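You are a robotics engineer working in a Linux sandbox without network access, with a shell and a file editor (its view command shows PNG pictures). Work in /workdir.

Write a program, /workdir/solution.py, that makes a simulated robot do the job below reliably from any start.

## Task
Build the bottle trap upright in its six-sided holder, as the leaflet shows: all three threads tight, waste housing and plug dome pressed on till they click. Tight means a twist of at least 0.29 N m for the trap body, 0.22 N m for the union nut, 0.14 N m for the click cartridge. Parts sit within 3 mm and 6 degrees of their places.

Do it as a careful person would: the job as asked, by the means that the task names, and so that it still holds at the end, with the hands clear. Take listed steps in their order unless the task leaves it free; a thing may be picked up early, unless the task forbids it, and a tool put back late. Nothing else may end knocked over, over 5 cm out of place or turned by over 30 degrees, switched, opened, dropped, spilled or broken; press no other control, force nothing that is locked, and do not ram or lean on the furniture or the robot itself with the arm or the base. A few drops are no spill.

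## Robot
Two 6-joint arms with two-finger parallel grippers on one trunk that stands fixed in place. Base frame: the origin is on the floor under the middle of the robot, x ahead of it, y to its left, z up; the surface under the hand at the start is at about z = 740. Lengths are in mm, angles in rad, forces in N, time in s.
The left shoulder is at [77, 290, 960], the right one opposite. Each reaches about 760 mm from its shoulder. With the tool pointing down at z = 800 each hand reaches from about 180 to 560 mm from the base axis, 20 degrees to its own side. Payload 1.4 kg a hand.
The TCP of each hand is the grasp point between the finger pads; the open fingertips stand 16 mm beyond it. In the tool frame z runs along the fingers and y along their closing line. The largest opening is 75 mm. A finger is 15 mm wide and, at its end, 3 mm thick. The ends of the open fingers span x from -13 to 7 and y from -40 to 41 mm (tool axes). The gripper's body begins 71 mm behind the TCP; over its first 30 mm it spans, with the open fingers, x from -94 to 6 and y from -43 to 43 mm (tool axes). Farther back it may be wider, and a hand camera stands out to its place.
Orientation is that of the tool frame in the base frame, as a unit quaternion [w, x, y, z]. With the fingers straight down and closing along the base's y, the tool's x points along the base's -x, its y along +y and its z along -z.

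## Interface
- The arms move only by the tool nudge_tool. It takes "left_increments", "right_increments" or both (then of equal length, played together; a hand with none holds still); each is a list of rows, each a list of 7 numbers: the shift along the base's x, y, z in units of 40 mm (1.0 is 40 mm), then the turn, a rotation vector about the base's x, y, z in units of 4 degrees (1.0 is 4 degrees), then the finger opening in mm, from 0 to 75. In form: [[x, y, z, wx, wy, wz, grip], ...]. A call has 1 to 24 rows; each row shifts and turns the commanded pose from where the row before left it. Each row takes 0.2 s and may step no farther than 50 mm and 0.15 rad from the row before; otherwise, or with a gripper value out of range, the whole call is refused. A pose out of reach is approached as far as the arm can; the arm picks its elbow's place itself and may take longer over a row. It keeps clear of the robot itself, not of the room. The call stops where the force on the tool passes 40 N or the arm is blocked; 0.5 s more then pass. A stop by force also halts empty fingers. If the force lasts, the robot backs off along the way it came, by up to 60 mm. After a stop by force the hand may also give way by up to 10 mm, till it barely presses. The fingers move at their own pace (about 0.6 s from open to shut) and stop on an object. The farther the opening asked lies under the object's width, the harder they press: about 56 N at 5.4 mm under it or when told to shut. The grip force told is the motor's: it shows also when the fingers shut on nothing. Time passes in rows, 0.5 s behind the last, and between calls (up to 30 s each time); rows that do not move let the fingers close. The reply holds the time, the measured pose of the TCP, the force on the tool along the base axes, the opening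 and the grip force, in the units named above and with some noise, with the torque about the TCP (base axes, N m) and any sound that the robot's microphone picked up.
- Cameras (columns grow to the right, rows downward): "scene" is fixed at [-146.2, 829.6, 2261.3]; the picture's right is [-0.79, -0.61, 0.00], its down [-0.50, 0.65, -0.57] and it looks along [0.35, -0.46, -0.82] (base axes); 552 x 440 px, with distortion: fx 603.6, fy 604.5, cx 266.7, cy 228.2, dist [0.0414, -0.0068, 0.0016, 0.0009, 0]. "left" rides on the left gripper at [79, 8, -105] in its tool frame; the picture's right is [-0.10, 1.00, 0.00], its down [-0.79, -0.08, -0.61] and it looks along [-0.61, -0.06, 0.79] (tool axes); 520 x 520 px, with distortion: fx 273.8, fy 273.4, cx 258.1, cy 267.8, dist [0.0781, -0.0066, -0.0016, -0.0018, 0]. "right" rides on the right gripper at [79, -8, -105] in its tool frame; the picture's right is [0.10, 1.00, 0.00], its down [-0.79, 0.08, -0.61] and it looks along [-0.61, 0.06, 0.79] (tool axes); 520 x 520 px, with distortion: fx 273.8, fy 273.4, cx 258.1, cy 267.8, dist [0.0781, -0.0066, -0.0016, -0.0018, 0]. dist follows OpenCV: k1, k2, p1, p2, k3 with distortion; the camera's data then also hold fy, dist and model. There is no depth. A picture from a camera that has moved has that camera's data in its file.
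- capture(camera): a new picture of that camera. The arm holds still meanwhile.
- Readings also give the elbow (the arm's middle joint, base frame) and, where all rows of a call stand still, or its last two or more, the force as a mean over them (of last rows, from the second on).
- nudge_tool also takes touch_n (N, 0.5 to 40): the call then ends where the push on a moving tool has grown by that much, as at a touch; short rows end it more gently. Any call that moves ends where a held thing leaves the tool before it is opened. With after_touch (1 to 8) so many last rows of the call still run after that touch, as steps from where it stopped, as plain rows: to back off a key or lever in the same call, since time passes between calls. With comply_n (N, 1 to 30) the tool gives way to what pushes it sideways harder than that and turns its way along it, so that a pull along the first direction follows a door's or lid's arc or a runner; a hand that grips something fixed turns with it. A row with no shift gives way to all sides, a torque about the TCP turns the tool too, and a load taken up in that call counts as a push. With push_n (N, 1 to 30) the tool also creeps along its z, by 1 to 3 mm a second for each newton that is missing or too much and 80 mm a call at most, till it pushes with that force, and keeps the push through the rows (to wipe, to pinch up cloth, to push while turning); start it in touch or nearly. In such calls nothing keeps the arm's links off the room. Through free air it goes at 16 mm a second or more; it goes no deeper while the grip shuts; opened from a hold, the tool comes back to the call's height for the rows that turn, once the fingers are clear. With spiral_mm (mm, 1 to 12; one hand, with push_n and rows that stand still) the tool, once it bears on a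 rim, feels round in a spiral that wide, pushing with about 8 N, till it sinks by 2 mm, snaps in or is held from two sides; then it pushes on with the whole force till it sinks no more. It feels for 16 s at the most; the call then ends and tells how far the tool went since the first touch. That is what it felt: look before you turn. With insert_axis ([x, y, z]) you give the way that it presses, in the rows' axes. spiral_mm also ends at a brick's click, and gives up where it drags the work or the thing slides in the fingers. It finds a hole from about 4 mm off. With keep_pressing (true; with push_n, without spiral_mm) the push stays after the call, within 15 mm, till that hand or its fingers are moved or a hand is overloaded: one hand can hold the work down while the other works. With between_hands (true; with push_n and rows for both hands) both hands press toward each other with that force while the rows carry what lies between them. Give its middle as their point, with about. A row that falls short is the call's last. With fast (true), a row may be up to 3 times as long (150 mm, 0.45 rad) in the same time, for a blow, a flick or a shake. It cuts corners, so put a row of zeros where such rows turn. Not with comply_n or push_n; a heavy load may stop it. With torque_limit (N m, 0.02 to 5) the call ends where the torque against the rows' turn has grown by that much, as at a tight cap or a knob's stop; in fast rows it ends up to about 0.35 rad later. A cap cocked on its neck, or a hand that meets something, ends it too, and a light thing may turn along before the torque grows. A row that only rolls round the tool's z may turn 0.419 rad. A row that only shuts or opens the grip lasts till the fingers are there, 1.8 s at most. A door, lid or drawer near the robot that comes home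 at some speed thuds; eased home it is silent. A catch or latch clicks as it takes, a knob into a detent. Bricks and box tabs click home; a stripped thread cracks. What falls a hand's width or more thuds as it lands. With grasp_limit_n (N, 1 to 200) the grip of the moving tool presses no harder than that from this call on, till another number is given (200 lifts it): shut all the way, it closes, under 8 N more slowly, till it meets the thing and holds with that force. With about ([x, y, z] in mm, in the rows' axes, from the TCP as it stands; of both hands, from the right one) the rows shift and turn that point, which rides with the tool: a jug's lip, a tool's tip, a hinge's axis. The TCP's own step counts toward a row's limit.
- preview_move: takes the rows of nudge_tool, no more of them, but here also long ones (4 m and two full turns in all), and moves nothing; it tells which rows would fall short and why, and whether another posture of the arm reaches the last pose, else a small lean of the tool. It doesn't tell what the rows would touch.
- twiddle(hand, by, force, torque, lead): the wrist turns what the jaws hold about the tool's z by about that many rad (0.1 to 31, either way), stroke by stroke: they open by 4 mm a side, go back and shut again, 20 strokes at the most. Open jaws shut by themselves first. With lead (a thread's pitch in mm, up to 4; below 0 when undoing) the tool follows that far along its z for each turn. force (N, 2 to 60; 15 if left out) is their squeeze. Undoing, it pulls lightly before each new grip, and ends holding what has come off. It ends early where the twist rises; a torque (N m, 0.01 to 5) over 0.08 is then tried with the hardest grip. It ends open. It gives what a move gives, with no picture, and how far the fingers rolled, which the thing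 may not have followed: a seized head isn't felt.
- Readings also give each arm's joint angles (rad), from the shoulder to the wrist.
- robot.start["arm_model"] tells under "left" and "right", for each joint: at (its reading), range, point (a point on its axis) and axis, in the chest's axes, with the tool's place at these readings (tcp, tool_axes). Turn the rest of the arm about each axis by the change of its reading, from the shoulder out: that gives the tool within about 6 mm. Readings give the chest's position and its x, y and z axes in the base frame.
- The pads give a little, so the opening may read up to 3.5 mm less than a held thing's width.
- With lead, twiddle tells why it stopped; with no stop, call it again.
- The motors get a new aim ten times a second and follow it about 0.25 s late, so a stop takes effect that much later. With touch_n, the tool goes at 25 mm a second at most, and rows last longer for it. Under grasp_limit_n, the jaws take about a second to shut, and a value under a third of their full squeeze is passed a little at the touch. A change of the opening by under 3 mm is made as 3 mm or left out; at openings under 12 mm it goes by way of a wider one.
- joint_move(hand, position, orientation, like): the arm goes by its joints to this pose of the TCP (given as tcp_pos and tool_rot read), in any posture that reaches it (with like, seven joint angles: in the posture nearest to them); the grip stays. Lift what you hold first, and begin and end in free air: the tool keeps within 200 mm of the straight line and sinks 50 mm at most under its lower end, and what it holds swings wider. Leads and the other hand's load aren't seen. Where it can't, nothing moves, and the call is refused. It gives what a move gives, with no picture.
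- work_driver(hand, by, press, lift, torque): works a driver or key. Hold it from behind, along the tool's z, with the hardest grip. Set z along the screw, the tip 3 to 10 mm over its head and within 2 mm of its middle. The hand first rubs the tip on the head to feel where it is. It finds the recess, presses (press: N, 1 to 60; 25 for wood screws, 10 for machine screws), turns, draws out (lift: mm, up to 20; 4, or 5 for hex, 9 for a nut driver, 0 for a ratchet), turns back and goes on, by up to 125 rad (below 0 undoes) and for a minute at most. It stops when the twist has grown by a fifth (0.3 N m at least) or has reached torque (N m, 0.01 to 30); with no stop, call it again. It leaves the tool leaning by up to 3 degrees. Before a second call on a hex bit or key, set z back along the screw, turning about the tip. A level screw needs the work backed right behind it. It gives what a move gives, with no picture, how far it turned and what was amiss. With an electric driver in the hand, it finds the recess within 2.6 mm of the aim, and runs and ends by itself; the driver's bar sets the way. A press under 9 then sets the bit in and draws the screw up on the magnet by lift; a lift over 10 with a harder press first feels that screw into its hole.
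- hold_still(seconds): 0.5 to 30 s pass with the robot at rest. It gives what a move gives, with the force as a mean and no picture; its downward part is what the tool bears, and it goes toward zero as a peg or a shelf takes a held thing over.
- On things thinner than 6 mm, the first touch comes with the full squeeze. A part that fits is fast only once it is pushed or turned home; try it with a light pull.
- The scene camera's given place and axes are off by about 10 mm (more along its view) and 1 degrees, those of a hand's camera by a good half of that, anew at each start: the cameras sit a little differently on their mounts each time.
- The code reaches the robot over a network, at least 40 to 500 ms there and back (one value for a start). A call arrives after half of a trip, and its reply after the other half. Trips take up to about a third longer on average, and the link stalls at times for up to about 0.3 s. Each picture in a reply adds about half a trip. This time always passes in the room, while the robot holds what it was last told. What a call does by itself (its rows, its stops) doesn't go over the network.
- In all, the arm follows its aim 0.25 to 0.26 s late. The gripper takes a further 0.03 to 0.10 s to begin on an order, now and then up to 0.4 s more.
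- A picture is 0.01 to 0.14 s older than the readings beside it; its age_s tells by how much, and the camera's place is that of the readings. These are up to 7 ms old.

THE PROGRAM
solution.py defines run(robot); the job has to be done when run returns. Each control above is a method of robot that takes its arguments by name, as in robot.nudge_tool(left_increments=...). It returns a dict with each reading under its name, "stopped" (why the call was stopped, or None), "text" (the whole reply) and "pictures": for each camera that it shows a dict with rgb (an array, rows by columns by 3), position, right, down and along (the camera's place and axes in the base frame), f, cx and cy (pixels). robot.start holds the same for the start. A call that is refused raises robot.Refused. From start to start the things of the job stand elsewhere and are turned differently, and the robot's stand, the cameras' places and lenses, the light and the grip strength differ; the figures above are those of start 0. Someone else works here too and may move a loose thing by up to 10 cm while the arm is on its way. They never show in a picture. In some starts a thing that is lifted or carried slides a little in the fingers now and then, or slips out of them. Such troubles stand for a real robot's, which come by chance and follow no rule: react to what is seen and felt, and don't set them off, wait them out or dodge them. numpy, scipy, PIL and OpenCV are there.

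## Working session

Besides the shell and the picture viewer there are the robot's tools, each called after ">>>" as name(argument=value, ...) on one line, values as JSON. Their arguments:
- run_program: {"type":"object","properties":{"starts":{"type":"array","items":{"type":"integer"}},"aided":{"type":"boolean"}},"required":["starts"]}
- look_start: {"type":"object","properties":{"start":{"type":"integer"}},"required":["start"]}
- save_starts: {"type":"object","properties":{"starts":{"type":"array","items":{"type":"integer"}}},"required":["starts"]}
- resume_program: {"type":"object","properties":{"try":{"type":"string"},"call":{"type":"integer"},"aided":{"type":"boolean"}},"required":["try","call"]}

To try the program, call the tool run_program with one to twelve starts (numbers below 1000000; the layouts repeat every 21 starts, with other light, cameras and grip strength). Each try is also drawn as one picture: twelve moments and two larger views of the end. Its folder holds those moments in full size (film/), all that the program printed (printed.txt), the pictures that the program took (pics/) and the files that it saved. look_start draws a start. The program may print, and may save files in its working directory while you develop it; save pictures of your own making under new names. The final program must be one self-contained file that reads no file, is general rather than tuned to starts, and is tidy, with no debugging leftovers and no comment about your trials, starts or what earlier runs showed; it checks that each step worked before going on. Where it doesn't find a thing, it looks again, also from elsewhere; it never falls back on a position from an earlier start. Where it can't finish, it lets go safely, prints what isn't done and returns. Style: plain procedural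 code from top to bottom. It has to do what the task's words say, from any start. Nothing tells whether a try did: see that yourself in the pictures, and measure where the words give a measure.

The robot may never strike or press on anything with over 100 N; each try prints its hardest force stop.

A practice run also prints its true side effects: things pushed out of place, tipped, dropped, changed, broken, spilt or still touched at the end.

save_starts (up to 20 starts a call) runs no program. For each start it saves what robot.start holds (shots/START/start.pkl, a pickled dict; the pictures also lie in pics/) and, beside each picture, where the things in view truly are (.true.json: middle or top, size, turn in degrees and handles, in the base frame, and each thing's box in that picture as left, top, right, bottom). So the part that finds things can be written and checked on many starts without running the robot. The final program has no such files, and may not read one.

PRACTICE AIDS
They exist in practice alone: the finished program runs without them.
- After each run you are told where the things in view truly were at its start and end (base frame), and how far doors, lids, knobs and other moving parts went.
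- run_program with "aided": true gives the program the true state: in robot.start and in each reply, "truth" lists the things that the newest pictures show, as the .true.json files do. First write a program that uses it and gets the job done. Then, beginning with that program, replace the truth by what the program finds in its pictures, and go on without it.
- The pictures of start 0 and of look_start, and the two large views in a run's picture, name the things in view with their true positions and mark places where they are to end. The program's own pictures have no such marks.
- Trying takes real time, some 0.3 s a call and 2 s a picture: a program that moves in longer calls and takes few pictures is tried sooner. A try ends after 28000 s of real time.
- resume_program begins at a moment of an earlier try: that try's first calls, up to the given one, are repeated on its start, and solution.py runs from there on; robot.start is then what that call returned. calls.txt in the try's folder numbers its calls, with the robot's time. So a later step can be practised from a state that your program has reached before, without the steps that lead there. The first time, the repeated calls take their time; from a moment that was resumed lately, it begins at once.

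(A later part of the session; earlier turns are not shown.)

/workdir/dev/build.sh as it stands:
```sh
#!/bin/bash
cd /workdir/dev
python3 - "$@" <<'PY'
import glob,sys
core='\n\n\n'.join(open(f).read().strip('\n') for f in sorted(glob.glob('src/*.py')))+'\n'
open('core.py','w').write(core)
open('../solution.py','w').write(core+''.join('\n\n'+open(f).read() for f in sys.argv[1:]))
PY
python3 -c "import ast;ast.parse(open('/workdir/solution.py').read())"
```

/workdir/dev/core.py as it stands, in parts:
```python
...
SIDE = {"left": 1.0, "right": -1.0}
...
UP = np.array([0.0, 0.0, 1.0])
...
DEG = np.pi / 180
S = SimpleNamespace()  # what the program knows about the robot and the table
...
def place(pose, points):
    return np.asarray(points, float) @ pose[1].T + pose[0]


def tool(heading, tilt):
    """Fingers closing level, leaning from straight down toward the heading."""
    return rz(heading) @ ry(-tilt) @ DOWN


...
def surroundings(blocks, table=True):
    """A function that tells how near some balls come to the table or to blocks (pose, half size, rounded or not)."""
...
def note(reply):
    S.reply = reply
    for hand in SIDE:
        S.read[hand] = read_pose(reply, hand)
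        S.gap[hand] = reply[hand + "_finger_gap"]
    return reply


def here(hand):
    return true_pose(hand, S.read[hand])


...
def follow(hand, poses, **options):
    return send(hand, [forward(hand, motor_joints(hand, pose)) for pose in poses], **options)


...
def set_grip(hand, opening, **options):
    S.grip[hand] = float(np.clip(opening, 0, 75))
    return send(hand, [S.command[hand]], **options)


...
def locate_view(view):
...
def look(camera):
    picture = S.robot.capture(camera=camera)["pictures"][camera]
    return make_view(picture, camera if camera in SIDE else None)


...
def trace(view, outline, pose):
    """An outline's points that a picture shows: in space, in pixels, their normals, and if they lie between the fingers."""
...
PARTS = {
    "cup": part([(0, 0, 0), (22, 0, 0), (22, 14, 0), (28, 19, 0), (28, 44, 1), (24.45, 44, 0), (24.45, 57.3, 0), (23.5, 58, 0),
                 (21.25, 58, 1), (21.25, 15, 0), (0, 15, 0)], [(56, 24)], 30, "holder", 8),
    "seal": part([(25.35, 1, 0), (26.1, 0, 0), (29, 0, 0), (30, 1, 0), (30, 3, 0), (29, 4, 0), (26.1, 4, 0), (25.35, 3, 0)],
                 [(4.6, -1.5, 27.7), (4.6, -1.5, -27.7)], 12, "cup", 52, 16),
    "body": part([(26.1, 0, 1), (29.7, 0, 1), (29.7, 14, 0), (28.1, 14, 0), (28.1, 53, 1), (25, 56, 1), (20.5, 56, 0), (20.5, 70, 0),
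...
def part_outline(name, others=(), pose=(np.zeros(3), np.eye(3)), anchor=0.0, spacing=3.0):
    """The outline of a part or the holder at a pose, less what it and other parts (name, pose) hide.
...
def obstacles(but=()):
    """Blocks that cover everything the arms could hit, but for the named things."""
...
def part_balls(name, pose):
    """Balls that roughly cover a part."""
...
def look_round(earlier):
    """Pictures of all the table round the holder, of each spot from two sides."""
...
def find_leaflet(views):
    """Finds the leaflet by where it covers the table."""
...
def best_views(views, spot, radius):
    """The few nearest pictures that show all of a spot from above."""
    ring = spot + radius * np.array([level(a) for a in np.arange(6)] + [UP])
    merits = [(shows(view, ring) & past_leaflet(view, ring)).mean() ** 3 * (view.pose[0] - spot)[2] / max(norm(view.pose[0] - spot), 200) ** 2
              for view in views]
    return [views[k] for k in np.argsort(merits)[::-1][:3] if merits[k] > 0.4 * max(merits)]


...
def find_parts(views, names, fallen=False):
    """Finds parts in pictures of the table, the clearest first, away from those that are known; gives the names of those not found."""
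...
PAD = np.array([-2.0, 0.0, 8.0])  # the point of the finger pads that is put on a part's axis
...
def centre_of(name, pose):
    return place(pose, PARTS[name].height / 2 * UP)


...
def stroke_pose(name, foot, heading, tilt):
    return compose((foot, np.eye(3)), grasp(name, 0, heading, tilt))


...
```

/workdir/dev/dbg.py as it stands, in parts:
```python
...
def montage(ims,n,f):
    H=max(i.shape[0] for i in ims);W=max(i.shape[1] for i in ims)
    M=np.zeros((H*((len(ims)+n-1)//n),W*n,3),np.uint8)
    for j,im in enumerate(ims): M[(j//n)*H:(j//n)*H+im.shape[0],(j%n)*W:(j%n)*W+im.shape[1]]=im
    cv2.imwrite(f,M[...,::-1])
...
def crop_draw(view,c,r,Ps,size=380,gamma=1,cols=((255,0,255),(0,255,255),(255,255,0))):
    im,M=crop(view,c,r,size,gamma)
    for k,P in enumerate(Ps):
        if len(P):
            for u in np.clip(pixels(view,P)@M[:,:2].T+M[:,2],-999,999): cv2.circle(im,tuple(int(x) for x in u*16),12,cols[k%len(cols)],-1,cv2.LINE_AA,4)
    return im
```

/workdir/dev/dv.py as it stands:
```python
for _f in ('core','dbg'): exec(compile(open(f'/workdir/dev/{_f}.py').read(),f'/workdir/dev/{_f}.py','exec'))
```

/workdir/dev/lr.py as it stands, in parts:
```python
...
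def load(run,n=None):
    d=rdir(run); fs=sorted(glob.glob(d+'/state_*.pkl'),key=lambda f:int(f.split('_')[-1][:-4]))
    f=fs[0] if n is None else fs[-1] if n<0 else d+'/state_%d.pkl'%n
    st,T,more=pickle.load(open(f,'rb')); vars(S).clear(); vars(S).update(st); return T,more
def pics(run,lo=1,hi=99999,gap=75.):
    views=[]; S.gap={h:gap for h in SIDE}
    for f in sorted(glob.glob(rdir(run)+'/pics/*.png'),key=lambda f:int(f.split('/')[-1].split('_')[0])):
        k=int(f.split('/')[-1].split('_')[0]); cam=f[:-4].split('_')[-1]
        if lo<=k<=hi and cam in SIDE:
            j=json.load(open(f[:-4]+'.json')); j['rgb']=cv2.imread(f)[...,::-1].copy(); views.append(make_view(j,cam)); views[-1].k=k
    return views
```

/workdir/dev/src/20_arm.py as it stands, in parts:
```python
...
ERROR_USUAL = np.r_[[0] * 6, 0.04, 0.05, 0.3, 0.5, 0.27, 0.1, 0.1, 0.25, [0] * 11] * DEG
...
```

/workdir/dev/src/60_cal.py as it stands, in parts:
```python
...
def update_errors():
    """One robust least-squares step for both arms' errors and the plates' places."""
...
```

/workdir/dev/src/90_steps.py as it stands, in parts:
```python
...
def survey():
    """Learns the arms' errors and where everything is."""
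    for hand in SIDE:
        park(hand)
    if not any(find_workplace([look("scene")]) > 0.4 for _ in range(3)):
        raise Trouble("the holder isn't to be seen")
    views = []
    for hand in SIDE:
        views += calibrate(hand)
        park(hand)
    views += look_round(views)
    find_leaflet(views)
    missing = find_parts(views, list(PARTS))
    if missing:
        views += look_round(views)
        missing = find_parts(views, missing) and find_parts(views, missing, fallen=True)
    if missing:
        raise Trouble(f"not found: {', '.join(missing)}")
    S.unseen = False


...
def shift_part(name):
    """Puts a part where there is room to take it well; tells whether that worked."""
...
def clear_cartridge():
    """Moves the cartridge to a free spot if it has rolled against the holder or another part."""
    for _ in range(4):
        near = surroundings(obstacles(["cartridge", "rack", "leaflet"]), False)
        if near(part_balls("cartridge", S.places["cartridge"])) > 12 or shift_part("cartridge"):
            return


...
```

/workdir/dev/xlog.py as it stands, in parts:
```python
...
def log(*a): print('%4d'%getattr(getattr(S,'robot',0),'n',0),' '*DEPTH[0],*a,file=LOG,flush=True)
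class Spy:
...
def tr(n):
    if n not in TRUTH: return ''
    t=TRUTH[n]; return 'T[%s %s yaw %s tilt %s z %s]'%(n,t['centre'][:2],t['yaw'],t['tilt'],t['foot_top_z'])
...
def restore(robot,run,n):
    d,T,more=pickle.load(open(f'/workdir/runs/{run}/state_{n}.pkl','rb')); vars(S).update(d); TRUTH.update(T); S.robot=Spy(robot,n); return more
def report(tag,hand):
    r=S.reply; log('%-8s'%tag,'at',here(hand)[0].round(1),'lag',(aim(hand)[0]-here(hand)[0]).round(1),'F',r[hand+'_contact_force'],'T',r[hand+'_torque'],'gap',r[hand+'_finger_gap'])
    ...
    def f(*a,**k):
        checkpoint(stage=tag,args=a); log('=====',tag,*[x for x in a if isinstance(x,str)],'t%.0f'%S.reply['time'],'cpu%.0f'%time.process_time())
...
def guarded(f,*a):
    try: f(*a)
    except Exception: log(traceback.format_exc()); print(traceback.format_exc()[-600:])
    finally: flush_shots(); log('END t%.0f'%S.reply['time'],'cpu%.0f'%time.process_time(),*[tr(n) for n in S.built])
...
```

```bash
cd /workdir/dev && export OMP_NUM_THREADS=1 && cat >> lr.py <<'EOF'
def recal():
    S.errors={h:ERROR_USUAL.copy() for h in SIDE}; S.world*=0
    for _ in range(6): update_errors()
def show_fit(views,name,pose,r=50):
    c=centre_of(name,pose); ims=[]
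    for v in views:
        im=crop_draw(v,c,r,[trace(v,part_outline(name),pose)[0]],size=330); cv2.putText(im,'%d %s'%(v.k,v.hand[0]),(3,14),0,.5,(255,255,0),1); ims.append(im)
    return ims
EOF
cat > t20.py <<'EOF'
exec(open('lr.py').read())
T,m=load('043_start15'); recal(); V=pics('043_start15'); S.places={}; find_leaflet(V); print(find_parts(V,list(PARTS)))
for n in PARTS: print(n,(centre_of(n,S.places[n])-T[n]['centre']).round(),'%.2f'%max(f.score for f,k in S.finds if k==n))
ims=[]
for n in ('cup','cartridge','body'):
    c=centre_of(n,S.places[n]); vs=best_views(V,c,PARTS[n].radius); ims+=show_fit((vs*3)[:3],n,S.places[n])
montage(ims,3,'a.png')
EOF
python3 t20.py
```

```text
[]
cup [ 1. -0. -1.] 0.78
seal [-1. -1.  0.] 0.71
body [-0. -9.  3.] 0.78
tube [ 3.  1. -4.] 0.57
washer [-0.  0. -3.] 0.78
nut [-1. -1.  1.] 0.65
housing [ 0.  0. -1.] 0.77
gasket [-1. -2. -0.] 0.69
strainer [ 0.  0. -3.] 0.71
cartridge [-0. -1. -1.] 0.52
dome [-1. -1.  1.] 0.63
```

View /workdir/dev/a.png

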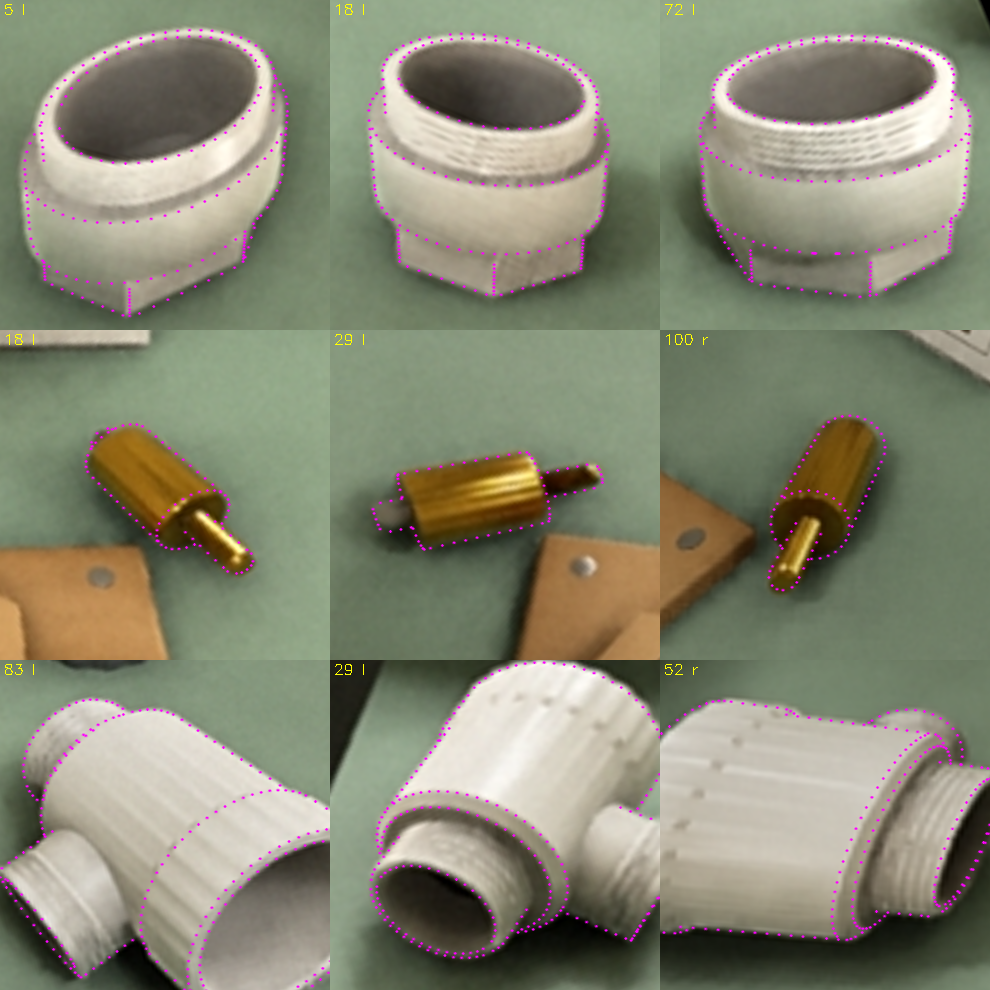

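```bash
cd /workdir/dev && python3 - <<'EOF'
def sub(f,a,b):
    s=open(f).read(); assert s.count(a)==1,(f,a,s.count(a)); open(f,'w').write(s.replace(a,b))
sub('src/90_steps.py','''    views += look_round(views)
    find_leaflet(views)
''','''    views += look_round(views)
    for view in views:
        locate_view(view)
    find_leaflet(views)
''')
sub('src/90_steps.py','''        near = surroundings(obstacles(["cartridge", "rack", "leaflet"]), False)
        if near(part_balls("cartridge", S.places["cartridge"])) > 12 or shift_part("cartridge"):''','''        near = surroundings(obstacles(["cartridge", "rack", "leaflet"]), False)
        if near(part_balls("cartridge", S.places["cartridge"])) > 4 or shift_part("cartridge"):''')
EOF
./build.sh xlog.py
```

```text
(no output)
```

>>> run_program(starts=[1,4,8,14,15,18], aided=true)

```text
start 1: the program ran to its end; ended at 280 s after 197 calls; force stops 0; side effects: bt body is still touched; picture: runs/044_start1/film.png
truly, at the start (base frame, mm): trap cup middle [553.0, 189.0, 769.0], turned -149.0 degrees; cup seal middle [465.0, -167.0, 756.0], turned -90.0 degrees; dip tube middle [597.0, 370.0, 790.0], turned 178.0 degrees; cone washer middle [469.0, -237.0, 758.0], turned -91.0 degrees; basin gasket middle [352.0, -49.0, 744.0], turned 95.0 degrees; waste strainer middle [397.0, 38.0, 751.0], turned -173.0 degrees; trap body middle [317.0, 142.0, 766.0], turned 79.0 degrees; union nut middle [507.0, 373.0, 752.0], turned 146.0 degrees; waste housing middle [463.0, 271.0, 764.0], turned -91.0 degrees; click cartridge middle [644.0, -232.0, 751.0], turned 151.0 degrees; plug dome middle [672.0, -414.0, 751.0], turned 20.0 degrees
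truly, at the end (base frame, mm): trap cup middle [520.0, 0.0, 777.0], turned -150.0 degrees; cup seal middle [521.0, 0.0, 800.0], turned -152.0 degrees; dip tube middle [597.0, 370.0, 790.0], turned 178.0 degrees; basin gasket middle [352.0, -49.0, 744.0], turned 95.0 degrees; waste strainer middle [397.0, 38.0, 751.0], turned -173.0 degrees; trap body middle [525.0, 7.0, 851.0], turned 41.0 degrees; union nut middle [507.0, 373.0, 752.0], turned 146.0 degrees; waste housing middle [463.0, 271.0, 764.0], turned -91.0 degrees; click cartridge middle [644.0, -232.0, 751.0], turned 151.0 degrees; plug dome middle [672.0, -414.0, 751.0], turned 20.0 degrees; leaflet middle [755.0, 76.0, 873.0], turned -85.0 degrees
Stopped: the body doesn't show over the cup. Not done: body, tube, washer, nut, housing, gasket, strainer, cartridge, dome

start 4: the program ran to its end; ended at 412 s after 227 calls; force stops 0; side effects: none; picture: runs/044_start4/film.png
truly, at the start (base frame, mm): trap cup middle [582.0, 220.0, 769.0], turned -92.0 degrees; cup seal middle [465.0, -67.0, 756.0], turned -90.0 degrees; dip tube middle [535.0, 350.0, 790.0], turned 80.0 degrees; cone washer middle [461.0, -156.0, 758.0], turned -90.0 degrees; basin gasket middle [565.0, -330.0, 744.0], turned -114.0 degrees; waste strainer middle [386.0, 62.0, 751.0], turned -11.0 degrees; trap body middle [376.0, 333.0, 766.0], turned -132.0 degrees; union nut middle [645.0, 116.0, 752.0], turned 27.0 degrees; waste housing middle [482.0, 447.0, 764.0], turned -172.0 degrees; click cartridge middle [638.0, -213.0, 751.0], turned 82.0 degrees; plug dome middle [599.0, -86.0, 751.0], turned -59.0 degrees
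truly, at the end (base frame, mm): trap cup middle [490.0, 126.0, 788.0], turned -121.0 degrees; cup seal middle [508.0, 113.0, 787.0], turned -122.0 degrees; dip tube middle [535.0, 350.0, 790.0], turned 80.0 degrees; cone washer middle [461.0, -156.0, 758.0], turned -90.0 degrees; basin gasket middle [565.0, -330.0, 744.0], turned -114.0 degrees; waste strainer middle [386.0, 62.0, 751.0], turned -11.0 degrees; trap body middle [537.0, 88.0, 785.0], turned -121.0 degrees; union nut middle [645.0, 116.0, 752.0], turned 27.0 degrees; waste housing middle [482.0, 447.0, 764.0], turned -172.0 degrees; click cartridge middle [638.0, -213.0, 751.0], turned 82.0 degrees; plug dome middle [599.0, -86.0, 751.0], turned -59.0 degrees; leaflet middle [814.0, 61.0, 873.0], turned -91.0 degrees
Stopped: the body isn't between the fingers. Not done: tube, washer, nut, housing, gasket, strainer, cartridge, dome

start 8: the program ran to its end; ended at 435 s after 263 calls; force stops 0; side effects: none; picture: runs/044_start8/film.png
truly, at the start (base frame, mm): trap cup middle [455.0, 152.0, 769.0], turned 176.0 degrees; cup seal middle [465.0, -267.0, 756.0], turned -90.0 degrees; dip tube middle [610.0, 33.0, 790.0], turned 149.0 degrees; cone washer middle [465.0, -335.0, 758.0], turned -90.0 degrees; basin gasket middle [626.0, -143.0, 744.0], turned 111.0 degrees; waste strainer middle [579.0, -257.0, 751.0], turned 128.0 degrees; trap body middle [329.0, 227.0, 766.0], turned -176.0 degrees; union nut middle [332.0, -91.0, 752.0], turned 150.0 degrees; waste housing middle [646.0, 179.0, 764.0], turned 34.0 degrees; click cartridge middle [341.0, -212.0, 751.0], turned 105.0 degrees; plug dome middle [376.0, -508.0, 751.0], turned 77.0 degrees
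truly, at the end (base frame, mm): trap cup middle [579.0, 43.0, 770.0], turned -144.0 degrees; cup seal middle [568.0, 57.0, 770.0], turned -173.0 degrees; dip tube middle [661.0, 74.0, 756.0], turned 120.0 degrees; cone washer middle [465.0, -335.0, 758.0], turned -90.0 degrees; basin gasket middle [626.0, -143.0, 744.0], turned 111.0 degrees; waste strainer middle [579.0, -257.0, 751.0], turned 128.0 degrees; trap body middle [539.0, 83.0, 774.0], turned -143.0 degrees; union nut middle [332.0, -91.0, 752.0], turned 150.0 degrees; waste housing middle [646.0, 179.0, 764.0], turned 34.0 degrees; click cartridge middle [341.0, -212.0, 751.0], turned 105.0 degrees; plug dome middle [376.0, -508.0, 751.0], turned 77.0 degrees; leaflet middle [803.0, -120.0, 873.0], turned -97.0 degrees
Stopped: the body isn't between the fingers. Not done: tube, washer, nut, housing, gasket, strainer, cartridge, dome

start 14: the program ran to its end; ended at 403 s after 229 calls; force stops 0; side effects: none; picture: runs/044_start14/film.png
truly, at the start (base frame, mm): trap cup middle [359.0, 132.0, 769.0], turned -26.0 degrees; cup seal middle [462.0, -61.0, 756.0], turned -92.0 degrees; dip tube middle [460.0, 485.0, 790.0], turned -129.0 degrees; cone washer middle [465.0, -135.0, 758.0], turned -90.0 degrees; basin gasket middle [669.0, -235.0, 744.0], turned 137.0 degrees; waste strainer middle [583.0, -170.0, 751.0], turned 90.0 degrees; trap body middle [520.0, 277.0, 766.0], turned 152.0 degrees; union nut middle [654.0, 381.0, 752.0], turned -98.0 degrees; waste housing middle [544.0, 430.0, 764.0], turned 10.0 degrees; click cartridge middle [435.0, -354.0, 751.0], turned -174.0 degrees; plug dome middle [326.0, -179.0, 751.0], turned 114.0 degrees
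truly, at the end (base frame, mm): trap cup middle [525.0, 99.0, 783.0], turned -28.0 degrees; cup seal middle [531.0, 100.0, 799.0], turned -39.0 degrees; dip tube middle [460.0, 485.0, 790.0], turned -129.0 degrees; cone washer middle [465.0, -135.0, 758.0], turned -90.0 degrees; basin gasket middle [669.0, -235.0, 744.0], turned 137.0 degrees; waste strainer middle [583.0, -170.0, 751.0], turned 90.0 degrees; trap body middle [534.0, 97.0, 842.0], turned -162.0 degrees; union nut middle [654.0, 381.0, 752.0], turned -98.0 degrees; waste housing middle [544.0, 430.0, 764.0], turned 10.0 degrees; click cartridge middle [435.0, -354.0, 751.0], turned -174.0 degrees; plug dome middle [326.0, -179.0, 751.0], turned 114.0 degrees; leaflet middle [808.0, 54.0, 873.0], turned -82.0 degrees
Stopped: the body isn't between the fingers. Not done: tube, washer, nut, housing, gasket, strainer, cartridge, dome

start 15: the program ran to its end; ended at 602 s after 398 calls; force stops 0; side effects: bt nut is still touched; picture: runs/044_start15/film.png
truly, at the start (base frame, mm): trap cup middle [501.0, 322.0, 769.0], turned 36.0 degrees; cup seal middle [467.0, -69.0, 756.0], turned -91.0 degrees; dip tube middle [410.0, 530.0, 790.0], turned -35.0 degrees; cone washer middle [461.0, -156.0, 758.0], turned -91.0 degrees; basin gasket middle [605.0, -370.0, 744.0], turned 109.0 degrees; waste strainer middle [661.0, -137.0, 751.0], turned -71.0 degrees; trap body middle [301.0, 142.0, 766.0], turned 86.0 degrees; union nut middle [401.0, 58.0, 752.0], turned -139.0 degrees; waste housing middle [586.0, 233.0, 764.0], turned -177.0 degrees; click cartridge middle [584.0, 21.0, 751.0], turned -152.0 degrees; plug dome middle [373.0, -339.0, 751.0], turned 124.0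 degrees
truly, at the end (base frame, mm): trap cup middle [520.0, 100.0, 777.0], turned 27.0 degrees; cup seal middle [520.0, 101.0, 794.0], turned -35.0 degrees; dip tube middle [520.0, 100.0, 874.0], turned -90.0 degrees; cone washer middle [520.0, 100.0, 872.0], turned -54.0 degrees; basin gasket middle [605.0, -370.0, 744.0], turned 109.0 degrees; waste strainer middle [661.0, -137.0, 751.0], turned -71.0 degrees; trap body middle [526.0, 106.0, 832.0], turned 47.0 degrees; union nut middle [400.0, 59.0, 762.0], turned -138.0 degrees; waste housing middle [586.0, 233.0, 764.0], turned -177.0 degrees; click cartridge middle [584.0, 21.0, 751.0], turned -152.0 degrees; plug dome middle [373.0, -339.0, 751.0], turned 124.0 degrees; leaflet middle [787.0, 206.0, 873.0], turned -99.0 degrees
Stopped: the left hand was stopped on its way. Not done: nut, housing, gasket, strainer, cartridge, dome

start 18: the program ran to its end; ended at 958 s after 672 calls; force stops 0; side effects: none; picture: runs/044_start18/film.png
truly, at the start (base frame, mm): trap cup middle [498.0, 173.0, 769.0], turned 74.0 degrees; cup seal middle [465.0, -267.0, 756.0], turned -90.0 degrees; dip tube middle [438.0, 327.0, 790.0], turned -125.0 degrees; cone washer middle [465.0, -343.0, 758.0], turned -93.0 degrees; basin gasket middle [378.0, -383.0, 744.0], turned -154.0 degrees; waste strainer middle [620.0, -433.0, 751.0], turned -120.0 degrees; trap body middle [389.0, 166.0, 766.0], turned 91.0 degrees; union nut middle [546.0, 53.0, 752.0], turned -64.0 degrees; waste housing middle [592.0, 291.0, 764.0], turned 80.0 degrees; click cartridge middle [636.0, -319.0, 751.0], turned 142.0 degrees; plug dome middle [584.0, -235.0, 751.0], turned 31.0 degrees
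truly, at the end (base frame, mm): trap cup middle [520.0, -100.0, 777.0], turned 27.0 degrees; cup seal middle [519.0, -101.0, 794.0], turned 177.0 degrees; dip tube middle [520.0, -100.0, 874.0], turned -169.0 degrees; basin gasket middle [520.0, -100.0, 956.0], turned -117.0 degrees; waste strainer middle [520.0, -100.0, 952.0], turned -81.0 degrees; trap body middle [528.0, -97.0, 832.0], turned 24.0 degrees; union nut middle [520.0, -100.0, 868.0], turned -75.0 degrees; waste housing middle [520.0, -100.0, 933.0], turned 38.0 degrees; click cartridge middle [636.0, -319.0, 751.0], turned 142.0 degrees; plug dome middle [584.0, -235.0, 751.0], turned 31.0 degrees; leaflet middle [758.0, -28.0, 873.0], turned -94.0 degrees
Stopped: the cartridge is out of reach. Not done: cartridge, dome
```

```bash
cd /workdir/dev; cat > lg.sh <<'EOF'
#!/bin/bash
# lg.sh RUN from to [pattern to drop]
awk -v a=$2 -v b=$3 '$1+0>=a && $1+0<=b' /workdir/runs/$1/log.txt | grep -v "${4:-^$}" | sed 's/  */ /g; s/\[ /[/g; s/ \]/]/g' | cut -c1-${W:-200}
EOF
chmod +x lg.sh; ./lg.sh 044_start1 86 200 ' reg '
```

```text
 87 resting cup 14 0.74/220 [-0.2 -1. 0.7] [-0.2 0.2 0.9] T[cup [553.0, 189.0] yaw -149.0 tilt 0 z [740.0, 798.0]]
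 94 resting cup 4 0.69/222 [-0.6 0.1 -0.4] [-0. 0.3 -0.2] T[cup [553.0, 189.0] yaw -149.0 tilt 0 z [740.0, 798.0]]
 100 held cup 0.64/220 [-0.3 0. 0.] [0. 0. 0.] gap 55.3 T[cup [539.0, 196.0] yaw -149.0 tilt 0 z [789.0, 847.0]]
 100 taken True gap 55.3
 100 ===== put_in cup left t175 cpu44
 103 watch True right [464. -104. 811.]
 105 see holder 0.58(0.52)/266 moved [0. -0. -0.1] at [0. -0. 18.9] lean [0.3 0.1] 
 105 see cup 0.68(0.68)/318 moved [0.2 0.1 -0.2] at [-1.8 -0.3 37.9] lean [0.8 -0.3] T[cup [517.0, 0.0] yaw -150.0 tilt 0 z [779.0, 838.0]]
 108 see holder 0.57(0.52)/258 moved [-0.1 0.1 -0.1] at [-0.1 0.1 18.9] lean [0.5 0.] 
 108 see cup 0.67(0.62)/317 moved [-0.1 0.3 0.1] at [0.1 0.6 30.1] lean [-0.2 0.1] T[cup [519.0, 1.0] yaw -150.0 tilt 1 z [771.0, 830.0]]
 116 lowered 14.9 of 13.0 at [514.6 4.1 786.5] lag [0.5 -0.8 -3.3] F [-2.4, 1.2, 4.4] T [0.08, 0.17, -0.01] gap 55.3
 121 see cup 0.74(0.64)/273 moved [1. 0.1 -1.3] at [1. 0.1 35.7] lean [0.6 0.2] T[cup [520.0, 0.0] yaw -149.0 tilt 0 z [748.0, 806.0]]
 121 SEAT cup True
 121 ===== build_in seal t195 cpu46
 121 direct seal 20 0.47
 121 take seal right 1 [90. 30.] q2 1.50
 123 resting seal 14 0.87/126 [-1. 2.4 -1.4] [-0. -0. -0.] T[seal [465.0, -167.0] yaw -90.0 tilt 0 z [754.0, 758.0]]
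 132 resting seal 4 0.80/113 [0. -0.2 0.8] [-0. 0. -0.] T[seal [465.0, -167.0] yaw -90.0 tilt 0 z [754.0, 758.0]]
 142 held seal 0.72/108 [-2. -0.2 -1.1] [-2.4 -0.3 1.4] gap 4.9 T[seal [464.0, -180.0] yaw -94.0 tilt 4 z [805.0, 813.0]]
 142 taken True gap 4.9
 142 ===== put_in seal right t215 cpu48
 146 watch True left [453. 71. 852.]
 148 see cup 0.73(0.66)/306 moved [0.2 0. -0.1] at [0.2 0. 65.9] lean [0.5 -0.1] T[cup [520.0, 0.0] yaw -149.0 tilt 0 z [748.0, 806.0]]
 148 see seal 0.77(0.66)/201 moved [-1.6 -2.4 1.3] at [-4. -0.6 88.] lean [0.1 0.2] T[seal [516.0, 0.0] yaw -151.0 tilt 0 z [828.0, 832.0]]
 151 see cup 0.66(0.54)/305 moved [0.3 0.3 -0.5] at [0.5 0.3 65.3] lean [0.8 0.2] T[cup [520.0, 0.0] yaw -149.0 tilt 0 z [748.0, 806.0]]
 151 see seal 0.77(0.75)/199 moved [0.4 2. -1.1] at [0.3 1.4 75.3] lean [0.6 -0.5] T[seal [520.0, 1.0] yaw -151.0 tilt 0 z [816.0, 820.0]]
 156 see cup 0.73(0.69)/306 moved [-0.1 -0.3 0.4] at [0.3 0.1 65.8] lean [0.9 0.1] T[cup [520.0, 0.0] yaw -149.0 tilt 0 z [748.0, 806.0]]
 156 see seal 0.74(0.70)/201 moved [-0.7 -1.3 0.3] at [0.6 -0.9 74.] lean [0.1 -0.6] T[seal [521.0, -1.0] yaw -151.0 tilt 1 z [814.0, 818.0]]
 159 see cup 0.74(0.72)/306 moved [-0.1 -0.1 0.1] at [0.3 -0.1 65.9] lean [0.9 -0.] T[cup [520.0, 0.0] yaw -149.0 tilt 0 z [748.0, 806.0]]
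 159 see seal 0.75(0.71)/205 moved [0.8 -1.5 0.3] at [1.2 -2.3 74.] lean [-0.1 -0.2] T[seal [522.0, -2.0] yaw -151.0 tilt 1 z [813.0, 819.0]]
 173 see seal 0.57(0.51)/148 moved [0.2 0.6 -0.] at [0.2 0.6 54.] lean [0.8 0.5] T[seal [521.0, 0.0] yaw -152.0 tilt 14 z [790.0, 811.0]]
 173 SEAT seal True
 173 ===== build_in body t247 cpu52
 173 direct body 64 0.62
 173 take body left 0 [-75. 72.] q2 1.36
 175 resting body 14 0.91/177 [0.2 0.9 -0.2] [0.1 0.1 -0.] T[body [317.0, 142.0] yaw 79.0 tilt 92 z [725.0, 806.0]]
 184 resting body 4 0.84/173 [-0.3 -0.5 0.3] [-0.2 -0.1 -0.1] T[body [317.0, 142.0] yaw 79.0 tilt 92 z [725.0, 806.0]]
 188 held body 0.72/171 [0.3 -0.1 -0.4] [0. 0. 0.] gap 39.1 T[body [330.0, 138.0] yaw 79.0 tilt 92 z [777.0, 857.0]]
 188 taken True gap 39.1
 188 ===== put_in body left t263 cpu53
 192 watch True right [445. -94. 858.]
 194 see cup 0.62(0.53)/204 moved [0.3 -0.2 -0.1] at [0.3 -0.2 65.9] lean [0.5 0.] T[cup [520.0, 0.0] yaw -150.0 tilt 0 z [748.0, 806.0]]
 194 see body 0.55(0.31)/283 moved [0.5 -0.6 -0.1] at [-3.2 -0.1 85.4] lean [1.2 -0.5] T[body [522.0, 6.0] yaw 41.0 tilt 0 z [826.0, 898.0]]
 197 see cup 0.56(0.51)/179 moved [-0. 0.1 -0.1] at [0.3 -0.1 65.8] lean [0.5 0.1] T[cup [520.0, 0.0] yaw -150.0 tilt 0 z [748.0, 806.0]]
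 197 see body 0.51(0.24)/279 moved [-0.6 0.2 0.7] at [-0.2 -0.1 75.5] lean [0.1 0.3] T[body [525.0, 7.0] yaw 41.0 tilt 1 z [815.0, 888.0]]
 197 END t280 cpu55 T[cup [520.0, 0.0] yaw -150.0 tilt 0 z [748.0, 806.0]] T[seal [521.0, 0.0] yaw -152.0 tilt 14 z [790.0, 811.0]]
```

```bash
cd /workdir/dev && for s in 4 8 14; do echo "#### $s"; grep -n 'SEAT' ../runs/044_start$s/log.txt | tr '\n' ' '; echo; awk '/build_in body/{f=1} f' ../runs/044_start$s/log.txt | grep -v ' reg \|see cup' | sed 's/  */ /g; s/\[ /[/g; s/ \]/]/g' | cut -c1-190; grep 'see seal' ../runs/044_start$s/log.txt | tail -2 | cut -c1-190; done
```

```text
#### 4
25: 131   SEAT cup True 46: 164   SEAT seal True 68: 212   SEAT body True 
 164 ===== build_in body t301 cpu50
 164 direct body 86 0.44
 164 take body left 0 [-75. 48.] q2 2.51
 167 resting body 14 0.77/243 [-0.2 1.8 0.] [-0.6 1. -0.3] T[body [376.0, 333.0] yaw -132.0 tilt 92 z [725.0, 806.0]]
 175 resting body 4 0.80/224 [0.6 -1.2 -0.2] [-0.1 0. -0.2] T[body [376.0, 333.0] yaw -132.0 tilt 92 z [725.0, 806.0]]
 185 held body 0.60/214 [-0.3 0.7 1.1] [-0.3 -0.1 0.3] gap 39.0 T[body [360.0, 346.0] yaw -133.0 tilt 92 z [774.0, 853.0]]
 185 taken True gap 39.0
 185 ===== put_in body left t331 cpu51
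 191 watch True right [453. -4. 861.]
 193 see body 0.55(0.35)/393 moved [8.6 -3.6 0.1] at [4.9 -5.6 85.3] lean [-5.8 3.] T[body [525.0, 103.0] yaw 51.0 tilt 8 z [821.0, 903.0]]
 197 see body 0.62(0.45)/377 moved [-0. 0.2 -0.4] at [0.6 1.1 76.1] lean [-0.3 0.1] T[body [524.0, 108.0] yaw 51.0 tilt 1 z [816.0, 890.0]]
 207 lowered 6.9 of 6.0 at [512. 103.6 874.8] lag [0.4 -0. -1.5] F [-1.3, 0.0, 4.3] T [0.12, 0.32, 0.0] gap 39.0
 212 see body 0.69(0.55)/410 moved [1. -0.1 -1.1] at [1. -0.1 96.9] lean [1. -0.1] T[body [526.0, 107.0] yaw 51.0 tilt 0 z [802.0, 874.0]]
 212 SEAT body True
 212 ===== tighten body t376 cpu54
 213 strokes [22. 36. -84.]
 220 send1 at [516.3 98.4 875.6] lag [0.5 0.9 -1.1] F [-0.6, 0.7, -0.2] T [-0.01, -0.01, 0.0] gap 38.9
 221 send24 at [517.8 106.4 874.6] lag [2.6 0.6 -1.] F [-9.6, 0.3, -0.3] T [0.03, 0.06, 0.06] gap 38.9
 224 send1 at [524.8 94.2 879.2] lag [-7.7 5.2 -5.6] F [1.3, -2.4, 5.9] T [-0.02, -0.1, 0.01] gap 0.0
 225 send1 at [527.4 93.9 880.4] lag [-2.6 0.3 -1.2] F [3.9, -2.4, 3.8] T [0.07, 0.0, 0.04] gap 0.0
 227 END t412 cpu55 T[cup [490.0, 126.0] yaw -121.0 tilt 90 z [755.0, 820.0]] T[seal [508.0, 113.0] yaw -122.0 tilt 90 z [748.0, 826.0]] T[body [537.0, 88.0] yaw -121.0 tilt 90 z [747.0, 823
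 152    see seal 0.70(0.58)/203 moved [-0.4  0.4  0.1] at [ 0.2  0.8 75.5] lean [ 0.9 -1. ] T[seal [520.0, 101.0] yaw -161.0 tilt 1 z [815.0, 820.0]]
 164    see seal 0.75(0.70)/142 moved [-0.3  0.5 -0.3] at [-0.3  0.5 53.7] lean [1. 0.] T[seal [519.0, 101.0] yaw -161.0 tilt 0 z [792.0, 796.0]]
#### 8
29: 129   SEAT cup True 58: 167   SEAT seal True 88: 222   SEAT body True 
 167 ===== build_in body t264 cpu52
 167 direct body 122 0.54
 167 take body left 0 [-76. 48.] q2 2.18
 170 resting body 14 0.84/247 [-0.4 0.1 1.5] [0.1 0.7 0.3] T[body [329.0, 227.0] yaw -176.0 tilt 92 z [725.0, 806.0]]
 177 resting body 4 0.81/236 [-0.6 -0.4 0.5] [0.1 -0. -0.3] T[body [329.0, 227.0] yaw -176.0 tilt 92 z [725.0, 806.0]]
 187 held body 0.74/223 [-1.2 0.1 -0.1] [-0. 0. 0.] gap 39.2 T[body [327.0, 249.0] yaw -176.0 tilt 92 z [772.0, 853.0]]
 187 taken True gap 39.2
 187 ===== put_in body left t288 cpu53
 191 watch True right [457. -178. 848.]
 193 see body 0.50(0.41)/332 moved [0.9 -0.3 -1.7] at [-6.5 -1.9 84.7] lean [1.9 -1.4] T[body [521.0, -97.0] yaw 34.0 tilt 1 z [825.0, 898.0]]
 198 see body 0.52(0.44)/335 moved [1.1 1.6 -0.7] at [1.8 0.7 75.6] lean [-0.3 0.] T[body [528.0, -93.0] yaw 34.0 tilt 2 z [814.0, 890.0]]
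 202 see body 0.54(0.42)/336 moved [1.1 0.3 0.4] at [1.2 -0.1 74.7] lean [-1. 0.9] T[body [527.0, -94.0] yaw 34.0 tilt 2 z [814.0, 890.0]]
 206 see body 0.54(0.45)/331 moved [0. -0. 0.7] at [0.1 -1. 75.6] lean [0. -0.3] T[body [527.0, -95.0] yaw 34.0 tilt 1 z [815.0, 889.0]]
 217 lowered 6.3 of 6.0 at [511.3 -94.4 873.5] lag [0.8 -0.1 -1.7] F [-1.0, 1.2, 3.2] T [0.18, 0.27, -0.03] gap 39.2
 222 see body 0.72(0.58)/350 moved [1. 0.3 -1.2] at [1. 0.3 96.8] lean [0.8 0.4] T[body [528.0, -95.0] yaw 34.0 tilt 0 z [802.0, 874.0]]
 222 SEAT body True
 222 ===== tighten body t328 cpu57
 224 strokes [22. 84. -36.]
 235 send1 at [517.8 -104.5 875.3] lag [2.5 -1.7 0.4] F [-1.8, -0.6, 0.9] T [-0.03, 0.03, 0.0] gap 38.9
 236 send24 at [516.1 -96. 874.] lag [0.6 -2.4 0.2] F [6.4, 2.4, 3.2] T [0.11, 0.11, 0.1] gap 38.9
 239 send1 at [519.4 -104.4 873.9] lag [0.7 -1.7 0.3] F [-2.8, -0.2, 0.7] T [0.0, 0.03, 0.01] gap 39.2
 240 send24 at [515.1 -97.8 873.2] lag [1.6 -0.6 0.] F [-3.2, -2.5, -0.4] T [-0.05, 0.06, 0.06] gap 39.2
 243 send1 at [518.4 -104.6 872.7] lag [1.7 -1.5 0.5] F [0.2, -0.1, 3.1] T [-0.01, 0.12, 0.01] gap 39.4
 244 send24 at [515.8 -95.8 871.6] lag [0.9 -2.6 0.5] F [-3.8, -3.5, 0.0] T [0.06, -0.03, 0.07] gap 39.2
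 247 send1 at [517.7 -104.2 872.1] lag [2.4 -1.9 0.1] F [-3.1, -1.3, 1.1] T [0.0, 0.03, 0.0] gap 39.8
 248 send24 at [515.8 -96.3 870.2] lag [1. -2.1 0.9] F [-4.4, -2.6, 0.0] T [0.0, -0.02, 0.07] gap 39.8
 251 send1 at [516.8 -105.2 871.2] lag [3.3 -0.9 -0.1] F [-5.0, -1.5, 1.6] T [0.04, 0.03, -0.04] gap 40.0
 252 send24 at [515. -96. 869.3] lag [1.8 -2.4 0.9] F [-7.3, -4.4, 1.8] T [0.06, -0.08, 0.09] gap 40.0
 255 send1 at [516.7 -103.7 869.8] lag [3.3 -2.4 0.3] F [2.9, 0.9, 4.8] T [-0.04, 0.18, 0.0] gap 38.9
 257 send48 at [516.3 -97.5 868.6] lag [0.5 -0.9 0.5] F [-3.8, -2.4, 0.8] T [-0.02, -0.02, 0.05] gap 38.9
 260 send1 at [518.5 -104.5 865.4] lag [1.6 -1.6 3.7] F [3.6, 1.4, 0.0] T [0.01, 0.01, -0.01] gap 0.0
 261 send1 at [516.9 -102.9 861.9] lag [1.6 -1.7 3.5] F [8.7, 2.8, -0.6] T [-0.02, 0.07, 0.02] gap 0.0
 263 END t435 cpu58 T[cup [579.0, 43.0] yaw -144.0 tilt 92 z [730.0, 810.0]] T[seal [568.0, 57.0] yaw -173.0 tilt 92 z [739.0, 801.0]] T[body [539.0, 83.0] yaw -143.0 tilt 92 z [725.0, 823.0
 160    see seal 0.87(0.85)/234 moved [ 0.1 -0.  -0. ] at [ 0.6 -0.2 74.7] lean [0.  0.1] T[seal [521.0, -100.0] yaw -176.0 tilt 1 z [814.0, 819.0]]
 167    see seal 0.83(0.81)/158 moved [ 0.7  0.7 -0.3] at [ 0.7  0.7 53.7] lean [0.5 0.3] T[seal [521.0, -99.0] yaw -178.0 tilt 0 z [792.0, 796.0]]
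#### 14
25: 123   SEAT cup True 50: 160   SEAT seal True 80: 209   SEAT body True 
 160 ===== build_in body t290 cpu51
 160 direct body 34 0.34
 160 take body left 0 [-88. 78.] q2 0.97
 162 resting body 14 0.88/176 [0.5 -0.6 0.7] [-0. -0.2 0.1] T[body [520.0, 277.0] yaw 152.0 tilt 92 z [725.0, 806.0]]
 171 resting body 4 0.81/168 [-0.6 -0.5 -0.3] [-0.2 0.1 -0.1] T[body [520.0, 277.0] yaw 152.0 tilt 92 z [725.0, 806.0]]
 179 held body 0.70/166 [-0.5 -0.3 -1.7] [0.1 -0.4 -0.2] gap 40.3 T[body [518.0, 284.0] yaw 153.0 tilt 92 z [777.0, 857.0]]
 179 taken True gap 40.3
 179 ===== put_in body left t315 cpu53
 183 watch True right [498. 8. 849.]
 185 see body 0.54(0.44)/374 moved [0.4 0.1 -0.4] at [-0.2 -1.4 86.3] lean [0.3 -0.1] T[body [522.0, 107.0] yaw 64.0 tilt 1 z [826.0, 899.0]]
 188 see body 0.50(0.39)/321 moved [-0.7 -1.9 0.2] at [-0.3 -1.5 76.6] lean [-0.2 0.2] T[body [522.0, 107.0] yaw 64.0 tilt 1 z [816.0, 889.0]]
 191 see body 0.37(0.32)/321 moved [0.2 -0.3 0.6] at [0.4 -0.4 75.] lean [-0.6 0.2] T[body [523.0, 108.0] yaw 64.0 tilt 1 z [814.0, 887.0]]
 194 see body 0.37(0.31)/319 moved [0.5 0.3 -0.8] at [0.8 -0.9 73.6] lean [-0.2 0.] T[body [523.0, 109.0] yaw 64.0 tilt 1 z [813.0, 886.0]]
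 204 lowered 6.2 of 6.0 at [514.5 103. 868.1] lag [-0.9 0.5 -4.2] F [-2.5, 0.7, 3.3] T [0.09, 0.2, 0.01] gap 40.0
 209 see body 0.62(0.61)/315 moved [2.1 2.4 -0.7] at [2.1 2.4 97.3] lean [0.9 0.4] T[body [524.0, 108.0] yaw 63.0 tilt 0 z [802.0, 874.0]]
 209 SEAT body True
 209 ===== tighten body t350 cpu57
 210 strokes [22. 36. -84.]
 218 send1 at [517.2 97.4 876.4] lag [0.9 -0.1 0.2] F [3.2, -1.8, 2.6] T [-0.05, -0.02, 0.01] gap 39.8
 219 send24 at [518.1 106.3 875.4] lag [3.5 -0.9 -0.2] F [-5.5, 1.7, 0.6] T [-0.04, 0.09, 0.1] gap 39.8
 222 send1 at [517.6 98.7 874.4] lag [0.5 -1. 0.8] F [-3.1, 1.4, 1.1] T [0.01, -0.04, 0.0] gap 39.8
 223 send24 at [519.5 104.6 873.5] lag [2. 0.8 0.7] F [-10.4, 1.3, 0.3] T [-0.04, -0.03, 0.14] gap 39.8
 226 send1 at [522.9 93.6 880.1] lag [-4.7 4.1 -5.8] F [-0.6, 0.0, 6.5] T [-0.02, -0.03, -0.01] gap 0.0
 227 send1 at [522.2 93.2 880.9] lag [0.7 0.4 -0.8] F [-7.8, 4.2, -1.3] T [-0.02, -0.01, -0.06] gap 0.0
 229 END t403 cpu58 T[cup [525.0, 99.0] yaw -28.0 tilt 17 z [744.0, 821.0]] T[seal [531.0, 100.0] yaw -39.0 tilt 17 z [785.0, 813.0]] T[body [534.0, 97.0] yaw -162.0 tilt 17 z [794.0, 889.0]
 152    see seal 0.75(0.69)/167 moved [ 0.2 -0.2 -0.5] at [ 1.4 -0.  74. ] lean [-0.   0.5] T[seal [521.0, 100.0] yaw -44.0 tilt 1 z [814.0, 819.0]]
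 160    see seal 0.85(0.80)/148 moved [ 0.8  0.4 -0.5] at [ 0.8  0.4 53.5] lean [1.1 0.7] T[seal [521.0, 101.0] yaw -43.0 tilt 0 z [792.0, 796.0]]
```

```bash
cd /workdir/dev && ls ../runs/044_start4/film ../runs/044_start4/pics | tail -22 | tr '\n' ' '; sed -n 213,227p ../runs/044_start4/calls.txt; python3 - <<'EOF'
import os; os.chdir('/workdir/dev'); exec(open('lr.py').read())
d='/workdir/runs/044_start4/'
import glob
fs=sorted(glob.glob(d+'pics/*.png'),key=lambda f:int(f.split('/')[-1].split('_')[0]))[-2:]+sorted(glob.glob(d+'film/*'))[-2:]
montage([cv2.resize(cv2.imread(f)[...,::-1],(520,520)) for f in fs],2,'a.png'); print(fs)
EOF
```

```text
197_left.json 197_left.png 205_left.json 205_left.png 216_left.json 216_left.png 224_left.json 224_left.png 225_right.json 225_right.png 228_left.json 228_left.png 229_right.json 229_right.png 244_left.json 244_left.png 245_right.json 245_right.png 249_left.json 249_left.png 251_left.json 251_left.png 213 383.2 s nudge_tool
214 386.2 s nudge_tool
215 386.6 s capture
216 389.1 s nudge_tool
217 389.5 s capture
218 391.2 s nudge_tool
219 392.3 s nudge_tool
220 394.1 s nudge_tool
221 399.8 s nudge_tool
222 401.1 s nudge_tool
223 406.0 s nudge_tool
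224 407.6 s nudge_tool
225 408.7 s nudge_tool
226 410.2 s nudge_tool
227 412.2 s nudge_tool
['/workdir/runs/044_start4/pics/249_left.png', '/workdir/runs/044_start4/pics/251_left.png', '/workdir/runs/044_start4/film/10_364s.png', '/workdir/runs/044_start4/film/11_412s.png']
```

View /workdir/dev/a.png

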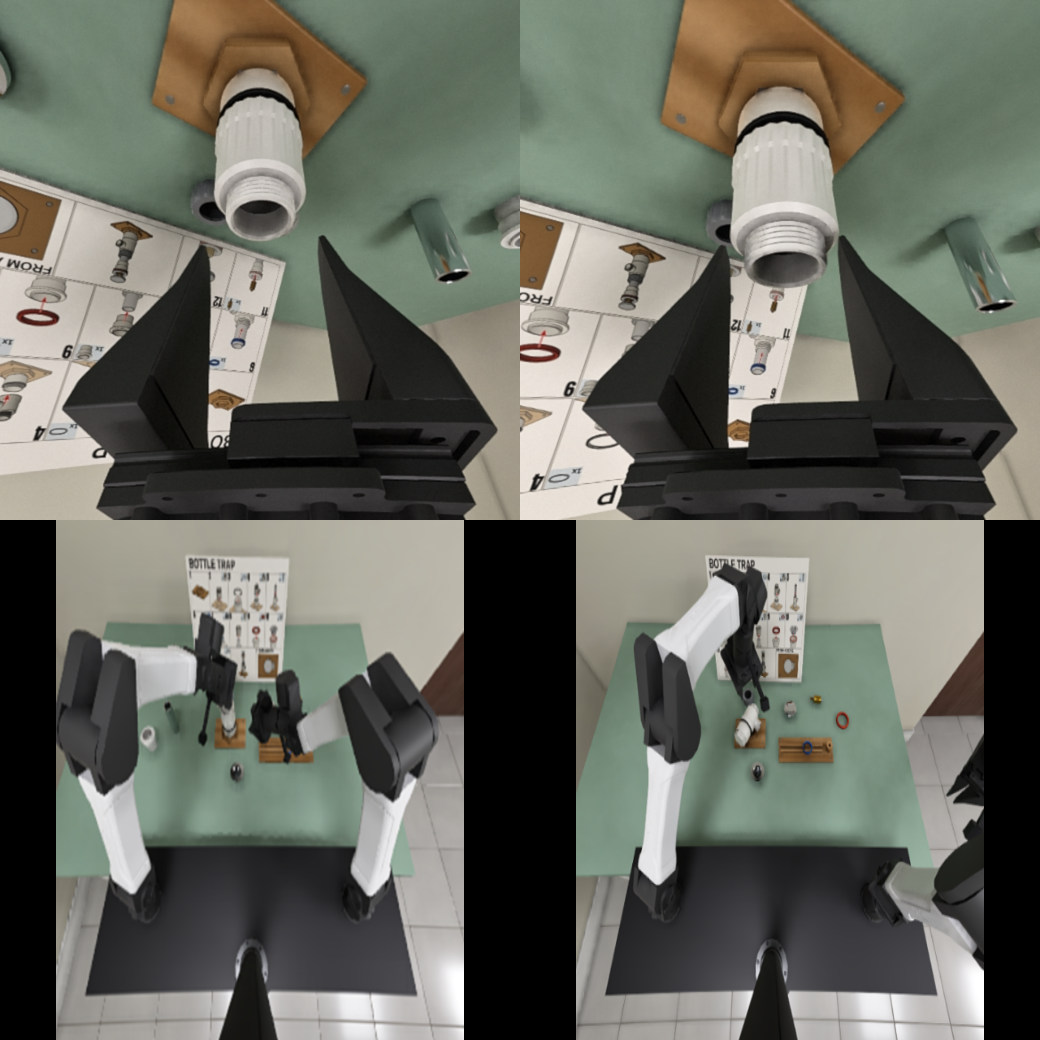

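```bash
cd /workdir/dev && cat > r1.py <<'EOF'
def main(robot):
    restore(robot,'044_start4',212); note(robot.start); S.command=dict(S.read); S.robot.n=221
    h='left'; S.grip[h]=0; report('start',h); look(h); log(tr('cup'),tr('body'))
    set_grip(h,55); report('opened',h); look(h); log(tr('cup'),tr('body'))
    foot=place(here(h),PAD); foot=foot-stroke_pose('body',np.zeros(3),0,22*DEG)[0][2]*UP-(tool(0,22*DEG)@PAD)[2]*UP; log(foot)
    for a in range(-84,36,20):
        follow(h,[stroke_pose('body',foot,(a+k*20/3)*DEG,22*DEG) for k in (1,2,3)]); report('a%d'%a,h); look(h); log(tr('cup'),tr('body'))
def run(robot): guarded(main,robot)
EOF
./build.sh xlog.py r1.py
```

```text
(no output)
```

>>> resume_program(try="044_start4", call=221, aided=true)

```text
start 4: the program ran to its end; ended at 415 s after 15 calls; force stops 0; side effects: none; picture: runs/045_start4/film.png
truly, at the start (base frame, mm): trap cup middle [582.0, 220.0, 769.0], turned -92.0 degrees; cup seal middle [465.0, -67.0, 756.0], turned -90.0 degrees; dip tube middle [535.0, 350.0, 790.0], turned 80.0 degrees; cone washer middle [461.0, -156.0, 758.0], turned -90.0 degrees; basin gasket middle [565.0, -330.0, 744.0], turned -114.0 degrees; waste strainer middle [386.0, 62.0, 751.0], turned -11.0 degrees; trap body middle [376.0, 333.0, 766.0], turned -132.0 degrees; union nut middle [645.0, 116.0, 752.0], turned 27.0 degrees; waste housing middle [482.0, 447.0, 764.0], turned -172.0 degrees; click cartridge middle [638.0, -213.0, 751.0], turned 82.0 degrees; plug dome middle [599.0, -86.0, 751.0], turned -59.0 degrees
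truly, at the end (base frame, mm): trap cup middle [520.0, 100.0, 777.0], turned -87.0 degrees; cup seal middle [520.0, 100.0, 794.0], turned -159.0 degrees; dip tube middle [535.0, 350.0, 790.0], turned 80.0 degrees; cone washer middle [461.0, -156.0, 758.0], turned -90.0 degrees; basin gasket middle [565.0, -330.0, 744.0], turned -114.0 degrees; waste strainer middle [386.0, 62.0, 751.0], turned -11.0 degrees; trap body middle [524.0, 92.0, 837.0], turned -63.0 degrees; union nut middle [645.0, 116.0, 752.0], turned 27.0 degrees; click cartridge middle [638.0, -213.0, 751.0], turned 82.0 degrees; plug dome middle [599.0, -86.0, 751.0], turned -59.0 degrees; leaflet middle [814.0, 61.0, 873.0], turned -91.0 degrees
```

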